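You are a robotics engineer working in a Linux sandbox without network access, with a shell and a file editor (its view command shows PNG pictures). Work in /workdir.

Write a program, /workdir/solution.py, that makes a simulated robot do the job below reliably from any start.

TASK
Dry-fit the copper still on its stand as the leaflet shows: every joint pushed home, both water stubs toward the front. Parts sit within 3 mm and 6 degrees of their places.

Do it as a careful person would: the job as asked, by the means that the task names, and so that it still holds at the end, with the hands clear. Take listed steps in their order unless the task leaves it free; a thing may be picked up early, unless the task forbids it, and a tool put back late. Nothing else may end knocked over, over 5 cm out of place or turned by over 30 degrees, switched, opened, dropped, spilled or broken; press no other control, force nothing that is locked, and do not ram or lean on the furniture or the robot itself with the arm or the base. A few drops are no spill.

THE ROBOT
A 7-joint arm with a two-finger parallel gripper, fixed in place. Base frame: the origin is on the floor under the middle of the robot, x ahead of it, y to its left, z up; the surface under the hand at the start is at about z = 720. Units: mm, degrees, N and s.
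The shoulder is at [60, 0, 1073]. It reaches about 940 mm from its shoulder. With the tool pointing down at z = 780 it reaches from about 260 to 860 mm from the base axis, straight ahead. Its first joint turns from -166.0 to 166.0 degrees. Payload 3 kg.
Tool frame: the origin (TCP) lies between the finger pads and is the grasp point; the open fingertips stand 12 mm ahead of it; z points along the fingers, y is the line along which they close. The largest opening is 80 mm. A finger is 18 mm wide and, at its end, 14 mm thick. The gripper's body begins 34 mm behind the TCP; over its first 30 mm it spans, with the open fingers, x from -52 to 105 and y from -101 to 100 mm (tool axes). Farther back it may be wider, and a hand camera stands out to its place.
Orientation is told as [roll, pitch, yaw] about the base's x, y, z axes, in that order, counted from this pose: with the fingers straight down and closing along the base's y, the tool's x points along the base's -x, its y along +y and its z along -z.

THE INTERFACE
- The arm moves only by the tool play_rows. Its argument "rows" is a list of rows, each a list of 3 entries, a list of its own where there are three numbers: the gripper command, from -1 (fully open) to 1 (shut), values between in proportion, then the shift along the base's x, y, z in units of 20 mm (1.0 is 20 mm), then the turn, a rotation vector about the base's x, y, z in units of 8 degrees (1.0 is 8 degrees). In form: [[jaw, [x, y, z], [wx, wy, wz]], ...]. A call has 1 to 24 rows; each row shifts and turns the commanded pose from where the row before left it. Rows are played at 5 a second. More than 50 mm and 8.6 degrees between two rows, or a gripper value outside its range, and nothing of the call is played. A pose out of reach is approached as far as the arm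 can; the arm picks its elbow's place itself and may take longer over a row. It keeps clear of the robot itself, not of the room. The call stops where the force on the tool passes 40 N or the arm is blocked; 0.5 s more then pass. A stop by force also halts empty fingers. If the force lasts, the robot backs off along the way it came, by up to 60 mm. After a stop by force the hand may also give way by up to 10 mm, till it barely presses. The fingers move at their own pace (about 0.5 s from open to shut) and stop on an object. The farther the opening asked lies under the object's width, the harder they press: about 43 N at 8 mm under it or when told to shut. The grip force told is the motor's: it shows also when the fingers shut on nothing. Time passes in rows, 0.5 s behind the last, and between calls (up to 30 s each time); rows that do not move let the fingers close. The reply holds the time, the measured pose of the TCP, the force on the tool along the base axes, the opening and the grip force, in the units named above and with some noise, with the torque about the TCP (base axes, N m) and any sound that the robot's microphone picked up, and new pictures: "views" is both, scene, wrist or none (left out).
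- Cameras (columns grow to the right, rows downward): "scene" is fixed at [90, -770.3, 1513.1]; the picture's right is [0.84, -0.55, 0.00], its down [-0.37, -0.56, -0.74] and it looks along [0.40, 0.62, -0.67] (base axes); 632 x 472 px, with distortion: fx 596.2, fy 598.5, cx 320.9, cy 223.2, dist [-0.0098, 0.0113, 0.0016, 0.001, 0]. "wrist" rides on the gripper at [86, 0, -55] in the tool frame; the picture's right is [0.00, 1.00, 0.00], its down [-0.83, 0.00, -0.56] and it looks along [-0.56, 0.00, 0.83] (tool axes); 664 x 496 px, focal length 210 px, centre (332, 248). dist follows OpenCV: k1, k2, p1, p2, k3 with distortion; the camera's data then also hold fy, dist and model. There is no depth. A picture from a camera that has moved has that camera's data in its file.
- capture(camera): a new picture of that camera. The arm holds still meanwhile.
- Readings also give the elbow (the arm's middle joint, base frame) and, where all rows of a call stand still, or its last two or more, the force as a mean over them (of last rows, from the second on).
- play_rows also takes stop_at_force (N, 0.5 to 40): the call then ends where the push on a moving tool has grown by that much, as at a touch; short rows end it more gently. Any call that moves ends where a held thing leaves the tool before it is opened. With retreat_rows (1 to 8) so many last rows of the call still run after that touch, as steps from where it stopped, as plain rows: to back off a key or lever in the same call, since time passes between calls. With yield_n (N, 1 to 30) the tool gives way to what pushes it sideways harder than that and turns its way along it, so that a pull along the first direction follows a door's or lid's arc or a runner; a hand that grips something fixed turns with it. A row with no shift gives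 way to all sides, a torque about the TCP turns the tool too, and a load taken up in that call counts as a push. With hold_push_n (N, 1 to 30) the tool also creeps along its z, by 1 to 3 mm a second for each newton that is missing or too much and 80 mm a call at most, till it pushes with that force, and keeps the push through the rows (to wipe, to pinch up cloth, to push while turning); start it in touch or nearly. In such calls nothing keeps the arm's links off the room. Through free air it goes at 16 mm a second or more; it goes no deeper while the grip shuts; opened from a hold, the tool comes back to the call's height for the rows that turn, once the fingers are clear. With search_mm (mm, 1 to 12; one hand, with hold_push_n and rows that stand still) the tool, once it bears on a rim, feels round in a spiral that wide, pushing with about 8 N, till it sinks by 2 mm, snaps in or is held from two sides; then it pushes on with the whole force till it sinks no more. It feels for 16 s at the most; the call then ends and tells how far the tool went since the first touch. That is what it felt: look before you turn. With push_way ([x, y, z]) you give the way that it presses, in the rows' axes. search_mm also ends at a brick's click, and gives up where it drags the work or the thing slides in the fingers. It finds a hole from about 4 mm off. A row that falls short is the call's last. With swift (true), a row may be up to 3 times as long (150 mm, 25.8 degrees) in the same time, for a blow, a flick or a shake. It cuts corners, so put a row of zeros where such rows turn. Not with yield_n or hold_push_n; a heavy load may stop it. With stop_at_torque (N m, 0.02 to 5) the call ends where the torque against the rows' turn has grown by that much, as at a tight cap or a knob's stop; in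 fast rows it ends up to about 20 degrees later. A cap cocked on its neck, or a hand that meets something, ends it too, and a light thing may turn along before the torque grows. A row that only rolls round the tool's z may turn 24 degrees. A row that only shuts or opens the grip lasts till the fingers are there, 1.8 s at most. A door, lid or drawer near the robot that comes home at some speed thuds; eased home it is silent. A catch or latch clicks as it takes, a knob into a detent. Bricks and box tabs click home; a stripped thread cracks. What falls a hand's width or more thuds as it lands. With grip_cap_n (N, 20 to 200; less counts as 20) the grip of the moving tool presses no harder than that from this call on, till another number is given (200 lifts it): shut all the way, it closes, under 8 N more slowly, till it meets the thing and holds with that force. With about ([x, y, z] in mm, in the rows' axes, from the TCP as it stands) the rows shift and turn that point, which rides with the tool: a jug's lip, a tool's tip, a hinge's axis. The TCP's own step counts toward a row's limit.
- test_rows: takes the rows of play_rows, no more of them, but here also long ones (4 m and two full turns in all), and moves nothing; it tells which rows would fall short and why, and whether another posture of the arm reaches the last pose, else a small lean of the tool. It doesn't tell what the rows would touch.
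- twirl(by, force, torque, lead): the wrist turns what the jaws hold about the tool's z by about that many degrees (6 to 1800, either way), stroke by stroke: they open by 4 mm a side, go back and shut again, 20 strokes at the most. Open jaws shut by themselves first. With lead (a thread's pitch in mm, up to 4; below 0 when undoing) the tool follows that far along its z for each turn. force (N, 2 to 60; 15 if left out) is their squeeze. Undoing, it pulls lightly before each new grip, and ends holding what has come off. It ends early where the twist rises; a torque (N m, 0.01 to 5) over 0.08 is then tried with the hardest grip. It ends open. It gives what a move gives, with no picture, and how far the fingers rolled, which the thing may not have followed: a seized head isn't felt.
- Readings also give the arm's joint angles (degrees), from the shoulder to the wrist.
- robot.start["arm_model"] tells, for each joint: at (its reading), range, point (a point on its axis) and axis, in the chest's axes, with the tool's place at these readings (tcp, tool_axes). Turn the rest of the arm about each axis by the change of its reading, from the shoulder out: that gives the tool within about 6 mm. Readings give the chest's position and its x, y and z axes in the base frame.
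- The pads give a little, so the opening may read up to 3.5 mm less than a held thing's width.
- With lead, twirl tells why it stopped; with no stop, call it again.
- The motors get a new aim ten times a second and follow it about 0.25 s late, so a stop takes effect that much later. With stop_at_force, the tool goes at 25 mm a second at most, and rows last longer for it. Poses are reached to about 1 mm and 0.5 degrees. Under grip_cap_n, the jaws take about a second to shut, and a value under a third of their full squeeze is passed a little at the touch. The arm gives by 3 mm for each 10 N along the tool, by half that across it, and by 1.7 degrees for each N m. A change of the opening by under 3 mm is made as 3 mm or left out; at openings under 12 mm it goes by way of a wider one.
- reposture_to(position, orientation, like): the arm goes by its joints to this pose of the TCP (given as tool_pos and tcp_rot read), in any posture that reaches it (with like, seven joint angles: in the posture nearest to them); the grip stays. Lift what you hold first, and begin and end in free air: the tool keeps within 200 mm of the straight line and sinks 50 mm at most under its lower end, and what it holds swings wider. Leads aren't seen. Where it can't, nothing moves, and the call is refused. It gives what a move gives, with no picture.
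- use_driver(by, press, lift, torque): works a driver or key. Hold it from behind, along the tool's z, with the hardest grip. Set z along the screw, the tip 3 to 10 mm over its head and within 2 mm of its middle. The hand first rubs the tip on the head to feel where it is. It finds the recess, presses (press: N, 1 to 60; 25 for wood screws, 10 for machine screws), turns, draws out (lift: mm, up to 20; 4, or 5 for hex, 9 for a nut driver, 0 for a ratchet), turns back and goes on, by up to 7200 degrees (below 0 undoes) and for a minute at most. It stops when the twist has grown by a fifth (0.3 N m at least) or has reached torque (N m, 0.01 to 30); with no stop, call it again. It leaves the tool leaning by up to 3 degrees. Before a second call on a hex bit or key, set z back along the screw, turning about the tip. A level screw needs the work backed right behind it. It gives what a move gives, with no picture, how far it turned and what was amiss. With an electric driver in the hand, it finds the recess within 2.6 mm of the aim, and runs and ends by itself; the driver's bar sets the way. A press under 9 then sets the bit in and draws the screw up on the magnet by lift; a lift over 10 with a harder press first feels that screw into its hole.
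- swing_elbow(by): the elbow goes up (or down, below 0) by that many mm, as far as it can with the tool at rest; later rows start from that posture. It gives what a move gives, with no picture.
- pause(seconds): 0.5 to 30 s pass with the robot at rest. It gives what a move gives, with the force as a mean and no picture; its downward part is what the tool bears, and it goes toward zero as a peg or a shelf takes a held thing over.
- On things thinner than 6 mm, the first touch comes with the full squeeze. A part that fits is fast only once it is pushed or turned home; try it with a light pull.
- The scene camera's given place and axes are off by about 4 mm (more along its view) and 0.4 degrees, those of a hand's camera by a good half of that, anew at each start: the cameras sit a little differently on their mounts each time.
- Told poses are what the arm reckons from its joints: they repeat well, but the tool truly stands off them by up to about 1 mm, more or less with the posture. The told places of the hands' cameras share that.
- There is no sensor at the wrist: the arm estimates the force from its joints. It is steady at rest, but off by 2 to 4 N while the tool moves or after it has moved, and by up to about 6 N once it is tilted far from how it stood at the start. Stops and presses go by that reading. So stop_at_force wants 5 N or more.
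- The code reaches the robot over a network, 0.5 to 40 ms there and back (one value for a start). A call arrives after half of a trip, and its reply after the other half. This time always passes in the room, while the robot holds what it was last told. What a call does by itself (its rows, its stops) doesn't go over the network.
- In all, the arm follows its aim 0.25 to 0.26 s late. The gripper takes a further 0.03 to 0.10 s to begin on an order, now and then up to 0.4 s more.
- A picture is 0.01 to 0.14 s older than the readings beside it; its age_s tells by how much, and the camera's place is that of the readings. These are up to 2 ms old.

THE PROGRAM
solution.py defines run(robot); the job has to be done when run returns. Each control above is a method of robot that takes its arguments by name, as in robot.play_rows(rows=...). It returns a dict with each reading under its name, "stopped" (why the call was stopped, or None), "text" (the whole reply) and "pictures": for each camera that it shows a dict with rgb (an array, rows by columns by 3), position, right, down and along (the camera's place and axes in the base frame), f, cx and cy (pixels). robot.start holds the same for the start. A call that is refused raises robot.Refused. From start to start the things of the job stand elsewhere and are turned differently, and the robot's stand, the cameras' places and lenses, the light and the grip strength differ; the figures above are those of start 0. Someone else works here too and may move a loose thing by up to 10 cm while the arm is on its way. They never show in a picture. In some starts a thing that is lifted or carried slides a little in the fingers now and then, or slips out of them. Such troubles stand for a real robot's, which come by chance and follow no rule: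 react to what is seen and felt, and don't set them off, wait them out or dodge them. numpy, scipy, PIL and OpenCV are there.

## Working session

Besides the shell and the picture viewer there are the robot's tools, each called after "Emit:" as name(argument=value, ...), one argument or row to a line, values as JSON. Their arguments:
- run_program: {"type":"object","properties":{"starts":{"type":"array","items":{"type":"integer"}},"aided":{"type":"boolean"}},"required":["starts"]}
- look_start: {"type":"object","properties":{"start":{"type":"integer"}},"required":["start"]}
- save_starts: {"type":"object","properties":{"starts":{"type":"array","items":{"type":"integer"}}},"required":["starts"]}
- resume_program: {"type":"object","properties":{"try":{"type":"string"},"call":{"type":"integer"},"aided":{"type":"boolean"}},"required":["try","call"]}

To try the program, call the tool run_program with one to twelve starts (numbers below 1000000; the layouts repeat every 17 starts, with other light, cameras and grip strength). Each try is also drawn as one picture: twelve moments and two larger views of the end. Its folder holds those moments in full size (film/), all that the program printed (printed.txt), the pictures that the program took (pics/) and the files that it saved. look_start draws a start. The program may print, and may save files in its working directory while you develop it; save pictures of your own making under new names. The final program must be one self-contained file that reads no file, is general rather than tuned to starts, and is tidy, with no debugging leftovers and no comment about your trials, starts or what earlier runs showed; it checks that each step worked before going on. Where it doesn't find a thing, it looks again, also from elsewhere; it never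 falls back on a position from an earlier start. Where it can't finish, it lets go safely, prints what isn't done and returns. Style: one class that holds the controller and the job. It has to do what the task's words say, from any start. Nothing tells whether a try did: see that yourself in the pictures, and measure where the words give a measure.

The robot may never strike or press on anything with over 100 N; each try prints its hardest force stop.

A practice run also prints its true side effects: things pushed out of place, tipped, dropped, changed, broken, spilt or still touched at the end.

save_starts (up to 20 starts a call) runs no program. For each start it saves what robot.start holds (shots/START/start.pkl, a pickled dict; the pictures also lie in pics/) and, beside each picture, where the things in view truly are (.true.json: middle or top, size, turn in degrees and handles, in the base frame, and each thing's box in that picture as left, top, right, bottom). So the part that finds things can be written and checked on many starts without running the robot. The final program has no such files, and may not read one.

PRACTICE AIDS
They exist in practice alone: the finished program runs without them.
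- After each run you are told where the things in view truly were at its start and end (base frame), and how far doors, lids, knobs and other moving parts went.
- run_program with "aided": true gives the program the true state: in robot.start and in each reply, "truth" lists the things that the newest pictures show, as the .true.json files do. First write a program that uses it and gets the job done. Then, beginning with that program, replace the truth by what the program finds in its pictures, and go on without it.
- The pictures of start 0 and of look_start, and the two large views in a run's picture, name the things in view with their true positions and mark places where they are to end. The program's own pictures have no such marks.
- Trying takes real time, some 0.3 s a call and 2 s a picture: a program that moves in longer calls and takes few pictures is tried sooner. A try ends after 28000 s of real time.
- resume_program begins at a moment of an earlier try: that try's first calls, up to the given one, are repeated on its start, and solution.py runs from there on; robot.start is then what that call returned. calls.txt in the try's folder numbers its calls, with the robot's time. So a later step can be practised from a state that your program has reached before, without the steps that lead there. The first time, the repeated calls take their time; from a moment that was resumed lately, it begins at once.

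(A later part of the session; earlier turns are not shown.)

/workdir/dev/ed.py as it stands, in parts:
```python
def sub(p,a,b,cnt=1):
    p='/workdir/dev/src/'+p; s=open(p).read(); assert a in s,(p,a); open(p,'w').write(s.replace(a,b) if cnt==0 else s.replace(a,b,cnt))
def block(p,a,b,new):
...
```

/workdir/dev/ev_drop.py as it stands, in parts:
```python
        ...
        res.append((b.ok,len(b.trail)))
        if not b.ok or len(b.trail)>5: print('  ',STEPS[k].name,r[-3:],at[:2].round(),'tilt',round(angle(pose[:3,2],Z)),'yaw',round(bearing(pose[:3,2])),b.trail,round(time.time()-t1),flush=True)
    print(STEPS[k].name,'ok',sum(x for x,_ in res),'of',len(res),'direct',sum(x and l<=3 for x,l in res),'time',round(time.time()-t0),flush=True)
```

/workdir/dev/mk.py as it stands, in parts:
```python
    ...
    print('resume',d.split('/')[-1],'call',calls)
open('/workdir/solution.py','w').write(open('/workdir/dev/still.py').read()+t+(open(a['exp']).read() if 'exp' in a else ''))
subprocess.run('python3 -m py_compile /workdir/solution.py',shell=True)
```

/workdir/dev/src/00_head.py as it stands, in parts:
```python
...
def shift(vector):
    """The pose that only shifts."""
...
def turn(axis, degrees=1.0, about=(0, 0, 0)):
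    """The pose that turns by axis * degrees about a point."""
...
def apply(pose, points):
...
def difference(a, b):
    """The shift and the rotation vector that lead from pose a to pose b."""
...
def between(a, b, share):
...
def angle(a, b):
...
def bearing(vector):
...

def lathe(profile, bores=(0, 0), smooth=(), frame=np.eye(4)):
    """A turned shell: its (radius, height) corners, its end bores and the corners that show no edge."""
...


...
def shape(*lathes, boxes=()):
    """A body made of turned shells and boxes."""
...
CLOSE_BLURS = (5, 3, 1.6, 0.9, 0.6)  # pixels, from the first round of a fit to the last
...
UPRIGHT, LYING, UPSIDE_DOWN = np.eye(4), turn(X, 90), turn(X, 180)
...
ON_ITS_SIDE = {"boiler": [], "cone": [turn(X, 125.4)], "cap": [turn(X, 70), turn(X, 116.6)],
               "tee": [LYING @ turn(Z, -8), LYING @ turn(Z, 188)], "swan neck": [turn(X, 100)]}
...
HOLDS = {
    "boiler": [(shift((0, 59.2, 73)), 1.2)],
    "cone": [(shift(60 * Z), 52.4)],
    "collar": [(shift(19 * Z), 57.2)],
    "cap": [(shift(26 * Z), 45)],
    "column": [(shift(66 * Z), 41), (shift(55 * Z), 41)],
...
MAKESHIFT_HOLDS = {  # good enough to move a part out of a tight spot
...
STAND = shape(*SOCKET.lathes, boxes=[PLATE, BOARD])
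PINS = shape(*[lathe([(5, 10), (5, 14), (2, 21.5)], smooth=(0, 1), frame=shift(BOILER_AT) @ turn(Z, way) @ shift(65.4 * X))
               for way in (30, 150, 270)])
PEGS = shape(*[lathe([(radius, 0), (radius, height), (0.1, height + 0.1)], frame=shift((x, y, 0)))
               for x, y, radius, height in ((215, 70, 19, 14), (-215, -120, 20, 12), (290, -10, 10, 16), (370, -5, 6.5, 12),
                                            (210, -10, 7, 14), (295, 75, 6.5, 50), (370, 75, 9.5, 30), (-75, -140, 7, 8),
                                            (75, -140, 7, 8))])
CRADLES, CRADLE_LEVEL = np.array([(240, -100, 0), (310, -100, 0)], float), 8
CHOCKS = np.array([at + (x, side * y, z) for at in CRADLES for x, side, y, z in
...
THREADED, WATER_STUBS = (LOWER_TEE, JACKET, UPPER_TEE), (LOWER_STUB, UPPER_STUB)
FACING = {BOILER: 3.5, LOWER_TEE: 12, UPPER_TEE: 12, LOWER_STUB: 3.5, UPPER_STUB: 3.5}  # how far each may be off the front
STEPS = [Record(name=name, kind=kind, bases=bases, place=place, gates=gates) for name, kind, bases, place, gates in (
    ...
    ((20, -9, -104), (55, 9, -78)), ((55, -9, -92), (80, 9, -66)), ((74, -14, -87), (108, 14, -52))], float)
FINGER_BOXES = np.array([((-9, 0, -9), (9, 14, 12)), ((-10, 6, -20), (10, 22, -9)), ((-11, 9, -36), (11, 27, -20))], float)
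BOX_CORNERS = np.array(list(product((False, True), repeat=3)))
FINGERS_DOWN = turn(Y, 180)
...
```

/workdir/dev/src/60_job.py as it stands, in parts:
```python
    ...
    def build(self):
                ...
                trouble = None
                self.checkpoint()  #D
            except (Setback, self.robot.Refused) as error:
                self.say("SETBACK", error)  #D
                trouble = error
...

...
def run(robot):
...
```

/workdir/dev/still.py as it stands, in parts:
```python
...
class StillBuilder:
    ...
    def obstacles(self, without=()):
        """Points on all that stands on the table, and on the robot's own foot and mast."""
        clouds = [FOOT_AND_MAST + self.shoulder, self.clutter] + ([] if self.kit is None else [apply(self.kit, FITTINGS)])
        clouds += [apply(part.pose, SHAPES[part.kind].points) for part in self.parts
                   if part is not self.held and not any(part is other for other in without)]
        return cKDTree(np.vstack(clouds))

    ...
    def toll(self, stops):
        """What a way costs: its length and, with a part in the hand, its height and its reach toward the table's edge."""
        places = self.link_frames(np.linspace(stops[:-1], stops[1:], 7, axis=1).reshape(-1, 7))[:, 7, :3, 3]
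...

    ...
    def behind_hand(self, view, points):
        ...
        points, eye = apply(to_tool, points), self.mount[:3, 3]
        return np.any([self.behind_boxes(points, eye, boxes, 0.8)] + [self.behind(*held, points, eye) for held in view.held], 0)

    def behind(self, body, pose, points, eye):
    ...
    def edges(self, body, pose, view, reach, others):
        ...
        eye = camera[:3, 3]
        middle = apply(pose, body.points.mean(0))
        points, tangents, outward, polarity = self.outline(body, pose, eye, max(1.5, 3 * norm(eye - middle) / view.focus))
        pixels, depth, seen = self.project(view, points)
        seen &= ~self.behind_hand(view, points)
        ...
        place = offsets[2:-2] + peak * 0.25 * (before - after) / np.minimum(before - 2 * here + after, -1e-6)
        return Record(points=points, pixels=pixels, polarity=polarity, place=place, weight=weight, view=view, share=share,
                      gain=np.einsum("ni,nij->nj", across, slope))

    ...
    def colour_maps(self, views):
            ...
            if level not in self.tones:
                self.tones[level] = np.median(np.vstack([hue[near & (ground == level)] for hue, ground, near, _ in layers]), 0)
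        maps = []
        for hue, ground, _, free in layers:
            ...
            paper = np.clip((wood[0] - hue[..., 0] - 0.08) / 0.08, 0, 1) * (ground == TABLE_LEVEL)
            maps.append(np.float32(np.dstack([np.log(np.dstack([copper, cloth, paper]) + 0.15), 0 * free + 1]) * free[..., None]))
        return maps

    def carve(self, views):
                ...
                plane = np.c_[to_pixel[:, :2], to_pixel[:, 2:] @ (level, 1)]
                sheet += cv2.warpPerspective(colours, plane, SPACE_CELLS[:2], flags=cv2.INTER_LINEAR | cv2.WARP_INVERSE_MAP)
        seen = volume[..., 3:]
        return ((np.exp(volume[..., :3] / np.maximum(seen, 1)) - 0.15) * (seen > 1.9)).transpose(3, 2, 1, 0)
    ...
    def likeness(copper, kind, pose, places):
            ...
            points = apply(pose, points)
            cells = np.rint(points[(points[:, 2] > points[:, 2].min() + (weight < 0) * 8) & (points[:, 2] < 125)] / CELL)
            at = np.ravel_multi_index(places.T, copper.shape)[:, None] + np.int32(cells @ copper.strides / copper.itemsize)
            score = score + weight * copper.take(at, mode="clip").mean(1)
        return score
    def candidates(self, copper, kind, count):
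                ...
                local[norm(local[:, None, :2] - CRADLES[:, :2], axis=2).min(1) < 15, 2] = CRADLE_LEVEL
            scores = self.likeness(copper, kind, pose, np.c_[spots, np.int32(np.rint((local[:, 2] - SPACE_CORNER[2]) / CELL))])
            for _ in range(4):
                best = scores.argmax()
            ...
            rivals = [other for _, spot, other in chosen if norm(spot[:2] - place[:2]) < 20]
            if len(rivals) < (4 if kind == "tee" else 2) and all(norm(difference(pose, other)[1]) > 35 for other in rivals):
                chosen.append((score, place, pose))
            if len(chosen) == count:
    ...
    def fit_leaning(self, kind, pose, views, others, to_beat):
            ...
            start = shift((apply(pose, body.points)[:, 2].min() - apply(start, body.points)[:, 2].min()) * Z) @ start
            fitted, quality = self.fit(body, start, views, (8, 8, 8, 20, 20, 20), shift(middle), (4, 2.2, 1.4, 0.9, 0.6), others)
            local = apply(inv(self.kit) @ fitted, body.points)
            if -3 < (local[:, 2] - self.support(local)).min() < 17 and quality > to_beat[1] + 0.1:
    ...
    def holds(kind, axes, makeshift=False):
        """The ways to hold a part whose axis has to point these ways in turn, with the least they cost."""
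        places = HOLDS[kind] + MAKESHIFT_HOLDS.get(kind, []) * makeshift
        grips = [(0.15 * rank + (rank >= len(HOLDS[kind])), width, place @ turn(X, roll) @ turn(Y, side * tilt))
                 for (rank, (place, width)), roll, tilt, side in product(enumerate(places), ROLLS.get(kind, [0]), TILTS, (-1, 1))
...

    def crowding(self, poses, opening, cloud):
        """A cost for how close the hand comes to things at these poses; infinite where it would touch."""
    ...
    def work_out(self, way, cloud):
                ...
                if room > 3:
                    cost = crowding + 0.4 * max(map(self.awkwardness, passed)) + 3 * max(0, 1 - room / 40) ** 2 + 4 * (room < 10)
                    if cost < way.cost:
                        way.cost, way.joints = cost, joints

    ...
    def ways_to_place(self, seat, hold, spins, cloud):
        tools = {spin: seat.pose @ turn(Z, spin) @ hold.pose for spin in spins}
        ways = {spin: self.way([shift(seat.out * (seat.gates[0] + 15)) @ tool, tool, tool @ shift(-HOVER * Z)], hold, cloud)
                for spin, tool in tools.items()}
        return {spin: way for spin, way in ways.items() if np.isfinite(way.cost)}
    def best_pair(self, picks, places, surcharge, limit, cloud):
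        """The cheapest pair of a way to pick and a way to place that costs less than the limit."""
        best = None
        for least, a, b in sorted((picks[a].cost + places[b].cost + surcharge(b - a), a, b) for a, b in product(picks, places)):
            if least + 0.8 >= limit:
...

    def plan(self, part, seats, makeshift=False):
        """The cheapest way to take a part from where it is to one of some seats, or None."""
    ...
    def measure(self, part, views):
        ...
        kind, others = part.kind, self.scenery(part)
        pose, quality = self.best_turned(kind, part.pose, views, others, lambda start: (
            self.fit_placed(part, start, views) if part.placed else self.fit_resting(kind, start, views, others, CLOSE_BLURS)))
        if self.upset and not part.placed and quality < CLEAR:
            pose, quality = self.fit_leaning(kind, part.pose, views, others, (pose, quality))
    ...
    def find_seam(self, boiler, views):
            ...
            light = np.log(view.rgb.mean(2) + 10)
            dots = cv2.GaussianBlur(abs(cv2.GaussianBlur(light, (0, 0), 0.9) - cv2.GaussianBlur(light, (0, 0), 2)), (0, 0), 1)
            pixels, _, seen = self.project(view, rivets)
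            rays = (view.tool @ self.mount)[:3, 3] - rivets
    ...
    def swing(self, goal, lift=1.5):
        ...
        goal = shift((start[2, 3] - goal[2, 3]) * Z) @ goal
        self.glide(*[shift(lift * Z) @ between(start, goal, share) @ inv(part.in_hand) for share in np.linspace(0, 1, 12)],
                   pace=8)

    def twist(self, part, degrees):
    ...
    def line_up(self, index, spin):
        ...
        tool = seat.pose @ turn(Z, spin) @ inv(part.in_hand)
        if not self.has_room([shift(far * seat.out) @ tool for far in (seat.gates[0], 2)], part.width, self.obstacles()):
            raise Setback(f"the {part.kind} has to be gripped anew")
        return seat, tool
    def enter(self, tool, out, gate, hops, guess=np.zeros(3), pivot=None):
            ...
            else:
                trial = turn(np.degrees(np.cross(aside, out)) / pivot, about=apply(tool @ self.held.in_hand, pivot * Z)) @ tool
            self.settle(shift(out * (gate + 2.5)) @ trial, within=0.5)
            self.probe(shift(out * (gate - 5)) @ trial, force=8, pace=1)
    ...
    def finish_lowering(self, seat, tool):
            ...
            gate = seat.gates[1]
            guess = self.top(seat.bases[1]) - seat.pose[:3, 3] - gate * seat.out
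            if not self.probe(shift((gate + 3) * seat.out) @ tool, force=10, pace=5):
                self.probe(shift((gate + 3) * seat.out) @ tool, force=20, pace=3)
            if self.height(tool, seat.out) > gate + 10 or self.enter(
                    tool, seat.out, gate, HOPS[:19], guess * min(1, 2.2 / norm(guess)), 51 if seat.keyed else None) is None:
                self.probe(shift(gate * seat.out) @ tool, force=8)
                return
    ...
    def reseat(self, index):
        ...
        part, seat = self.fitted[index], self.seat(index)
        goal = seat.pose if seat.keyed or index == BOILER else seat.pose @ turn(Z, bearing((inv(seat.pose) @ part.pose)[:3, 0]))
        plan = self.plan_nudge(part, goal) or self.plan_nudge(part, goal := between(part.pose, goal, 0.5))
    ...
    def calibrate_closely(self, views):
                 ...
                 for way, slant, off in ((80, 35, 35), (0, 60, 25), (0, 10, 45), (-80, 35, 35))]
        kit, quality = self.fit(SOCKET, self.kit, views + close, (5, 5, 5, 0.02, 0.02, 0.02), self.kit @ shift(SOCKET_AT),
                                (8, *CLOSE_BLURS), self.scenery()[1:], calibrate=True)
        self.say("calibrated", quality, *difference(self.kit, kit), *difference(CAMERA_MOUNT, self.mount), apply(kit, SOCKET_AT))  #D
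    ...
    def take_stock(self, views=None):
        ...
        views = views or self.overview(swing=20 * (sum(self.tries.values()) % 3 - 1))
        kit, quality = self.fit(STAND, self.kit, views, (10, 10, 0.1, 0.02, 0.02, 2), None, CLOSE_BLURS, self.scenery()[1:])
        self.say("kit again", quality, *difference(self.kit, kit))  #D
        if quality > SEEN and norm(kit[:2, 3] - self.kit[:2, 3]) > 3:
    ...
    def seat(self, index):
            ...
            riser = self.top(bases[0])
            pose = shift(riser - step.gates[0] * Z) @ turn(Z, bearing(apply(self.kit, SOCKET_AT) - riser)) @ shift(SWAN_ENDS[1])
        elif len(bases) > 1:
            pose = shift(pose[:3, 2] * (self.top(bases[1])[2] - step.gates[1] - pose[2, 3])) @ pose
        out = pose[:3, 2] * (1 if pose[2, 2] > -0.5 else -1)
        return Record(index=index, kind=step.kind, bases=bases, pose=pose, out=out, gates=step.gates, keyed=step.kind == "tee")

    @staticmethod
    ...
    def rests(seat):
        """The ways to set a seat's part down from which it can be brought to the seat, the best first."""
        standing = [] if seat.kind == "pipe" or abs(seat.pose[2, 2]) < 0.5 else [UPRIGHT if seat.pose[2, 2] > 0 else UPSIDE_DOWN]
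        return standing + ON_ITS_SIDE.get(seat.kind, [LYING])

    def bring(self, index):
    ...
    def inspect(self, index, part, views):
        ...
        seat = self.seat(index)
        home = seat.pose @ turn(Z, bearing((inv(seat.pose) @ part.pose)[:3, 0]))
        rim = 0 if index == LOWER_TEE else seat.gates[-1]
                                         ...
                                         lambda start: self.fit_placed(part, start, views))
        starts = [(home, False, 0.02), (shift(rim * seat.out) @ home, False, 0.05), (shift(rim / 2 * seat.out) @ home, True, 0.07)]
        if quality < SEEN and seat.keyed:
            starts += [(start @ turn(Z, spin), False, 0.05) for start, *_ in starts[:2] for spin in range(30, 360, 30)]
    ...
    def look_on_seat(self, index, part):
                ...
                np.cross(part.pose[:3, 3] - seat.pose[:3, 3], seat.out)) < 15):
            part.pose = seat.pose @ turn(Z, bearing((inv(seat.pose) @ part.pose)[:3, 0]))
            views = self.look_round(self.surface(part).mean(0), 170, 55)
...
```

```bash
cd /workdir && cat > /tmp/e.py <<'E'
import sys; sys.path.insert(0,'/workdir/dev')
from ed import *
H='00_head.py'
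block(H,'PINS = shape(','CRADLES, CRADLE_LEVEL','''PINS = shape(*[lathe([(5, 10), (5, 14), (2, 21.5)], smooth=(0, 1),
                     frame=shift(BOILER_AT) @ turn(Z, way) @ shift(65.4 * X)) for way in (30, 150, 270)])
PEGS = shape(*[lathe([(radius, 0), (radius, height), (0.1, height + 0.1)], frame=shift((x, y, 0)))
               for x, y, radius, height in ((215, 70, 19, 14), (-215, -120, 20, 12), (290, -10, 10, 16),
                                            (370, -5, 6.5, 12), (210, -10, 7, 14), (295, 75, 6.5, 50),
                                            (370, 75, 9.5, 30), (-75, -140, 7, 8), (75, -140, 7, 8))])
''')
sub(H,"  # how far each may be off the front","  # degrees off the front")
sub(H,'''FINGER_BOXES = np.array([((-9, 0, -9), (9, 14, 12)), ((-10, 6, -20), (10, 22, -9)), ((-11, 9, -36), (11, 27, -20))], float)''',
'''FINGER_BOXES = np.array([
    ((-9, 0, -9), (9, 14, 12)), ((-10, 6, -20), (10, 22, -9)), ((-11, 9, -36), (11, 27, -20))], float)''')
sub(H,'''def lathe(profile''','''def spun_like(pose, model):
    """The pose turned about its own z axis as far as the model is."""
    return pose @ turn(Z, bearing((inv(pose) @ model)[:3, 0]))


def lathe(profile''')
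A='10_arm.py'
sub(A,'''        clouds = [FOOT_AND_MAST + self.shoulder, self.clutter] + ([] if self.kit is None else [apply(self.kit, FITTINGS)])
''','''        clouds = [FOOT_AND_MAST + self.shoulder, self.clutter]
        clouds += [] if self.kit is None else [apply(self.kit, FITTINGS)]
''')
sub(A,"its length and, with a part in the hand, its height and its reach toward the table's edge.","its length and, with a part in the hand, its height and its nearness to the edge.")
S='20_see.py'
sub(S,'''        return np.any([self.behind_boxes(points, eye, boxes, 0.8)] + [self.behind(*held, points, eye) for held in view.held], 0)
''','''        hidden = [self.behind(body, pose, points, eye) for body, pose in view.held]
        return np.any([self.behind_boxes(points, eye, boxes, 0.8), *hidden], 0)
''')
sub(S,'''        middle = apply(pose, body.points.mean(0))
        points, tangents, outward, polarity = self.outline(body, pose, eye, max(1.5, 3 * norm(eye - middle) / view.focus))
''','''        spacing = max(1.5, 3 * norm(eye - apply(pose, body.points.mean(0))) / view.focus)
        points, tangents, outward, polarity = self.outline(body, pose, eye, spacing)
''')
sub(S,'''weight=weight, view=view, share=share,
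                      gain=''','''weight=weight, view=view,
                      share=share, gain=''')
P='35_parts.py'
sub(P,'''                self.tones[level] = np.median(np.vstack([hue[near & (ground == level)] for hue, ground, near, _ in layers]), 0)
''','''                samples = [hue[near & (ground == level)] for hue, ground, near, _ in layers]
                self.tones[level] = np.median(np.vstack(samples), 0)
''')
sub(P,'''            maps.append(np.float32(np.dstack([np.log(np.dstack([copper, cloth, paper]) + 0.15), 0 * free + 1]) * free[..., None]))
''','''            evidence = np.log(np.dstack([copper, cloth, paper]) + 0.15)
            maps.append(np.float32(np.dstack([evidence, np.ones(free.shape)]) * free[..., None]))
''')
sub(P,'''plane, SPACE_CELLS[:2], flags=cv2.INTER_LINEAR | cv2.WARP_INVERSE_MAP)''','''plane, SPACE_CELLS[:2],
                                             flags=cv2.INTER_LINEAR | cv2.WARP_INVERSE_MAP)''')
sub(P,'''            cells = np.rint(points[(points[:, 2] > points[:, 2].min() + (weight < 0) * 8) & (points[:, 2] < 125)] / CELL)
            at = np.ravel_multi_index(places.T, copper.shape)[:, None] + np.int32(cells @ copper.strides / copper.itemsize)
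''','''            points = points[(points[:, 2] > points[:, 2].min() + (weight < 0) * 8) & (points[:, 2] < 125)]
            offsets = np.int32(np.rint(points / CELL) @ copper.strides / copper.itemsize)
            at = np.ravel_multi_index(places.T, copper.shape)[:, None] + offsets
''')
sub(P,'''            scores = self.likeness(copper, kind, pose, np.c_[spots, np.int32(np.rint((local[:, 2] - SPACE_CORNER[2]) / CELL))])
''','''            layers = np.int32(np.rint((local[:, 2] - SPACE_CORNER[2]) / CELL))
            scores = self.likeness(copper, kind, pose, np.c_[spots, layers])
''')
sub(P,'''            if len(rivals) < (4 if kind == "tee" else 2) and all(norm(difference(pose, other)[1]) > 35 for other in rivals):
''','''            distinct = all(norm(difference(pose, other)[1]) > 35 for other in rivals)
            if distinct and len(rivals) < (4 if kind == "tee" else 2):
''')
sub(P,'''shift(middle), (4, 2.2, 1.4, 0.9, 0.6), others)''','''shift(middle),
                                       (4, 2.2, 1.4, 0.9, 0.6), others)''')
L='40_plan.py'
block(L,'        grips = [(0.15','    def crowding','''        for (rank, (place, width)), roll, pitch, side in product(enumerate(places), ROLLS.get(kind, [0]), TILTS, (-1, 1)):
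            pose = place @ turn(X, roll) @ turn(Y, side * pitch)
            tilt = angle(pose[:3, 2], Z)
            leans = np.array([abs(angle(axis, Z) - tilt) for axis in axes])
            repeated = side > 0 and pitch % 180 == 0
            if repeated or (kind == "boiler" and pitch) or leans.max() >= (101 if kind in ROLLS else 95):
                continue
            shorts = SHORTS.get(kind, (0, 4, 8)) if 27 < tilt < 153 else [0]
            for short, (slack, risk) in product(shorts, ((22, 0), (8, 5))):
                cost = 0.15 * rank + (rank >= len(HOLDS[kind])) + short / 10 + risk
                yield Record(cost=cost, least=cost + ((leans / 80) ** 2).sum(), width=width,
                             opening=min(80, width + slack), pose=pose @ FINGERS_DOWN @ shift(-short * Z))

''')
sub(L,'''        places = HOLDS[kind] + MAKESHIFT_HOLDS.get(kind, []) * makeshift
        for (rank, (place, width)), roll, pitch, side in product(enumerate(places), ROLLS''','''        places = enumerate(HOLDS[kind] + MAKESHIFT_HOLDS.get(kind, []) * makeshift)
        for (rank, (place, width)), roll, pitch, side in product(places, ROLLS''')
sub(L,'''                    cost = crowding + 0.4 * max(map(self.awkwardness, passed)) + 3 * max(0, 1 - room / 40) ** 2 + 4 * (room < 10)
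''','''                    cost = crowding + 0.4 * max(map(self.awkwardness, passed))
                    cost += 3 * max(0, 1 - room / 40) ** 2 + 4 * (room < 10)
''')
sub(L,'''        ways = {spin: self.way([shift(seat.out * (seat.gates[0] + 15)) @ tool, tool, tool @ shift(-HOVER * Z)], hold, cloud)
''','''        stand_off = shift(seat.out * (seat.gates[0] + 15))
        ways = {spin: self.way([stand_off @ tool, tool, tool @ shift(-HOVER * Z)], hold, cloud)
''')
block(L,'        best = None\n        for least, a, b','    def plan(self','''        def cost(a, b):
            return picks[a].cost + places[b].cost + surcharge(b - a)

        best = None
        for least, a, b in sorted((cost(a, b), a, b) for a, b in product(picks, places)):
            if least + 0.8 >= limit:
                break
            for way in picks[a], places[b]:
                if cost(a, b) < limit:
                    self.work_out(way, cloud)
            if cost(a, b) < limit:
                best, limit = Record(cost=cost(a, b), pick=picks[a], place=places[b], spin=b - a), cost(a, b)
        return best

''')
D='50_handle.py'
sub(D,'''        pose, quality = self.best_turned(kind, part.pose, views, others, lambda start: (
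            self.fit_placed(part, start, views) if part.placed else self.fit_resting(kind, start, views, others, CLOSE_BLURS)))
''','''
        def fit(start):
            if part.placed:
                return self.fit_placed(part, start, views)
            return self.fit_resting(kind, start, views, others, CLOSE_BLURS)

        pose, quality = self.best_turned(kind, part.pose, views, others, fit)
''')
sub(D,'''            dots = cv2.GaussianBlur(abs(cv2.GaussianBlur(light, (0, 0), 0.9) - cv2.GaussianBlur(light, (0, 0), 2)), (0, 0), 1)
''','''            fine, coarse = (cv2.GaussianBlur(light, (0, 0), blur) for blur in (0.9, 2))
            dots = cv2.GaussianBlur(abs(fine - coarse), (0, 0), 1)
''')
sub(D,'''        self.glide(*[shift(lift * Z) @ between(start, goal, share) @ inv(part.in_hand) for share in np.linspace(0, 1, 12)],
                   pace=8)
''','''        arc = [shift(lift * Z) @ between(start, goal, share) for share in np.linspace(0, 1, 12)]
        self.glide(*arc @ inv(part.in_hand), pace=8)
''')
sub(D,'''        if not self.has_room([shift(far * seat.out) @ tool for far in (seat.gates[0], 2)], part.width, self.obstacles()):
''','''        way_in = [shift(far * seat.out) @ tool for far in (seat.gates[0], 2)]
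        if not self.has_room(way_in, part.width, self.obstacles()):
''')
sub(D,'''                trial = turn(np.degrees(np.cross(aside, out)) / pivot, about=apply(tool @ self.held.in_hand, pivot * Z)) @ tool
''','''                hinge = apply(tool @ self.held.in_hand, pivot * Z)
                trial = turn(np.degrees(np.cross(aside, out)) / pivot, about=hinge) @ tool
''')
sub(D,'''            if self.height(tool, seat.out) > gate + 10 or self.enter(
                    tool, seat.out, gate, HOPS[:19], guess * min(1, 2.2 / norm(guess)), 51 if seat.keyed else None) is None:
''','''            stuck = self.height(tool, seat.out) > gate + 10
            if stuck or self.enter(tool, seat.out, gate, HOPS[:19], guess, 51 if seat.keyed else None) is None:
''')
sub(D,'''            guess = self.top(seat.bases[1]) - seat.pose[:3, 3] - gate * seat.out
''','''            guess = self.top(seat.bases[1]) - seat.pose[:3, 3] - gate * seat.out
            guess *= min(1, 2.2 / norm(guess))
''')
sub(D,'else seat.pose @ turn(Z, bearing((inv(seat.pose) @ part.pose)[:3, 0]))','else spun_like(seat.pose, part.pose)')
J='60_job.py'
sub(J,'home = seat.pose @ turn(Z, bearing((inv(seat.pose) @ part.pose)[:3, 0]))','home = spun_like(seat.pose, part.pose)')
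sub(J,'part.pose = seat.pose @ turn(Z, bearing((inv(seat.pose) @ part.pose)[:3, 0]))','part.pose = spun_like(seat.pose, part.pose)')
sub(J,'''(5, 5, 5, 0.02, 0.02, 0.02), self.kit @ shift(SOCKET_AT),
                                (8,''','''(5, 5, 5, 0.02, 0.02, 0.02),
                                self.kit @ shift(SOCKET_AT), (8,''')
sub(J,'''(10, 10, 0.1, 0.02, 0.02, 2), None, CLOSE_BLURS, self.scenery()[1:])''','''(10, 10, 0.1, 0.02, 0.02, 2), None, CLOSE_BLURS,
                                self.scenery()[1:])''')
sub(J,'''            pose = shift(riser - step.gates[0] * Z) @ turn(Z, bearing(apply(self.kit, SOCKET_AT) - riser)) @ shift(SWAN_ENDS[1])
''','''            heading = turn(Z, bearing(apply(self.kit, SOCKET_AT) - riser))
            pose = shift(riser - step.gates[0] * Z) @ heading @ shift(SWAN_ENDS[1])
''')
sub(J,'''out=out, gates=step.gates, keyed=''','''out=out, gates=step.gates,
                      keyed=''')
sub(J,'''        standing = [] if seat.kind == "pipe" or abs(seat.pose[2, 2]) < 0.5 else [UPRIGHT if seat.pose[2, 2] > 0 else UPSIDE_DOWN]
        return standing + ON_ITS_SIDE.get(seat.kind, [LYING])
''','''        rise, lying = seat.pose[2, 2], ON_ITS_SIDE.get(seat.kind, [LYING])
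        return lying if seat.kind == "pipe" or abs(rise) < 0.5 else [UPRIGHT if rise > 0 else UPSIDE_DOWN, *lying]
''')
sub(J,'''(shift(rim * seat.out) @ home, False, 0.05), (shift(rim / 2''','''(shift(rim * seat.out) @ home, False, 0.05),
                  (shift(rim / 2''')
E
python3 /tmp/e.py; cat dev/src/*.py > dev/still.py; python3 dev/undef.py dev/still.py; grep -v '#D$' dev/still.py | awk 'length>120'; grep -n "arc @" -B4 dev/still.py; python3 -c "
import numpy as np
def f(*a): print(len(a),a[0].shape)
arc=[np.eye(4)]*12
f(*arc @ np.eye(4))"
```

```text
undefined self. set()
undefined set()
unused {'__init__', 'run'} set()
1553-        part = self.held
1554-        start = self.aim @ part.in_hand
1555-        goal = shift((start[2, 3] - goal[2, 3]) * Z) @ goal
1556-        arc = [shift(lift * Z) @ between(start, goal, share) for share in np.linspace(0, 1, 12)]
1557:        self.glide(*arc @ inv(part.in_hand), pace=8)
12 (4, 4)
```

```bash
cd /workdir && rm -f dev/build.sh && cat > dev/final.py <<'E'
# final.py [OUT]: builds the clean program (no dev tail, no #D lines)
import glob,re,sys,subprocess
s=''.join(open(f).read() for f in sorted(glob.glob('/workdir/dev/src/*.py')))
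s='\n'.join(l for l in s.split('\n') if not l.rstrip().endswith('#D'))
s=re.sub(r'\n{4,}','\n\n\n',s); s=re.sub(r'\n{3,}(    )',r'\n\n\1',s)
out=sys.argv[1] if len(sys.argv)>1 else '/workdir/solution.py'
open(out,'w').write(s.rstrip('\n')+'\n')
compile(s,out,'exec'); assert 'say(' not in s and 'checkpoint' not in s and '#D' not in s
print(out,len(s.split('\n')),'lines; longest',max(map(len,s.split('\n'))))
subprocess.run(['python3','/workdir/dev/undef.py',out])
E
cat > /tmp/e.py <<'E'
import sys; sys.path.insert(0,'/workdir/dev')
from ed import *
sub('60_job.py','''            except (Setback, self.robot.Refused) as error:
                self.say("SETBACK", error)  #D''','''            except (Setback, ValueError, self.robot.Refused) as error:
                self.say("SETBACK", type(error).__name__ * (type(error) is not Setback), error)  #D''')
E
python3 /tmp/e.py; python3 dev/final.py /tmp/final.py; cat dev/undef.py; python3 dev/mk.py; rm -rf dev/src_026; cp -r dev/src dev/src_026; cd dev;  timeout 300 python3 ev_drop.py 3 2 8 9
```

```text
undefined self. set()
undefined set()
unused {'run', '__init__'} set()
/tmp/final.py 2032 lines; longest 120
import ast,sys,builtins
src=open(sys.argv[1]).read(); t=ast.parse(src)
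meth={n.name for n in ast.walk(t) if isinstance(n,ast.FunctionDef)}
sets={n.attr for n in ast.walk(t) if isinstance(n,ast.Attribute) and isinstance(n.ctx,ast.Store)}
used={n.attr for n in ast.walk(t) if isinstance(n,ast.Attribute) and isinstance(n.value,ast.Name) and n.value.id=='self' and isinstance(n.ctx,ast.Load)}
print('undefined self.',used-meth-sets)
names={n.id for n in ast.walk(t) if isinstance(n,ast.Name) and isinstance(n.ctx,ast.Load)}
defs={n.id for n in ast.walk(t) if isinstance(n,ast.Name) and isinstance(n.ctx,ast.Store)}|meth|{n.arg for n in ast.walk(t) if isinstance(n,ast.arg)}|{(a.asname or a.name) for n in ast.walk(t) if isinstance(n,(ast.Import,ast.ImportFrom)) for a in n.names}|{n.name for n in ast.walk(t) if isinstance(n,(ast.ClassDef,ast.ExceptHandler))}
print('undefined',names-defs-set(dir(builtins)))
attrs={n.attr for n in ast.walk(t) if isinstance(n,ast.Attribute) and isinstance(n.ctx,ast.Load)}
print('unused',meth-attrs-names, {d for d in defs if d and d.isupper()}-names)
collar ok 3 of 3 direct 3 time 2
lower tee ok 3 of 3 direct 2 time 75
```

```bash
cd /workdir/dev; sed -i 's/if not b.ok or len(b.trail)>5:/if not b.ok or len(b.trail)>5 or time.time()-t1>30:/' ev_drop.py; (timeout 550 python3 ev_drop.py 4 9 > /tmp/o9 2>&1 &  timeout 550 python3 ev_drop.py 4 12 > /tmp/o12 2>&1; wait); cat /tmp/o9 /tmp/o12
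```

```text
   lower water stub 144 [130. -47.] tilt 90 yaw -120 ['pick11', 'place'] 48
   lower water stub 148 [ 36. 112.] tilt 90 yaw 11 ['pick4', 'place'] 35
   lower water stub 142 [ 42. -76.] tilt 90 yaw 43 ['no shove'] 210
lower water stub ok 3 of 4 direct 3 time 319
   upper water stub 144 [151.  25.] tilt 90 yaw 0 ['pick3', 'place'] 32
Traceback (most recent call last):
  File "/workdir/dev/ev_drop.py", line 28, in <module>
    part=b.choose(b.seat(k)); cloud=b.obstacles(without=[part]); home=apply(inv(b.kit),part.pose[:3,3]); goal=apply(inv(b.kit),b.seat(k).pose[:3,3])
  File "/workdir/dev/still.py", line 1882, in choose
    raise Setback(f"no {seat.kind} was found")
still.Setback: no stub was found
```

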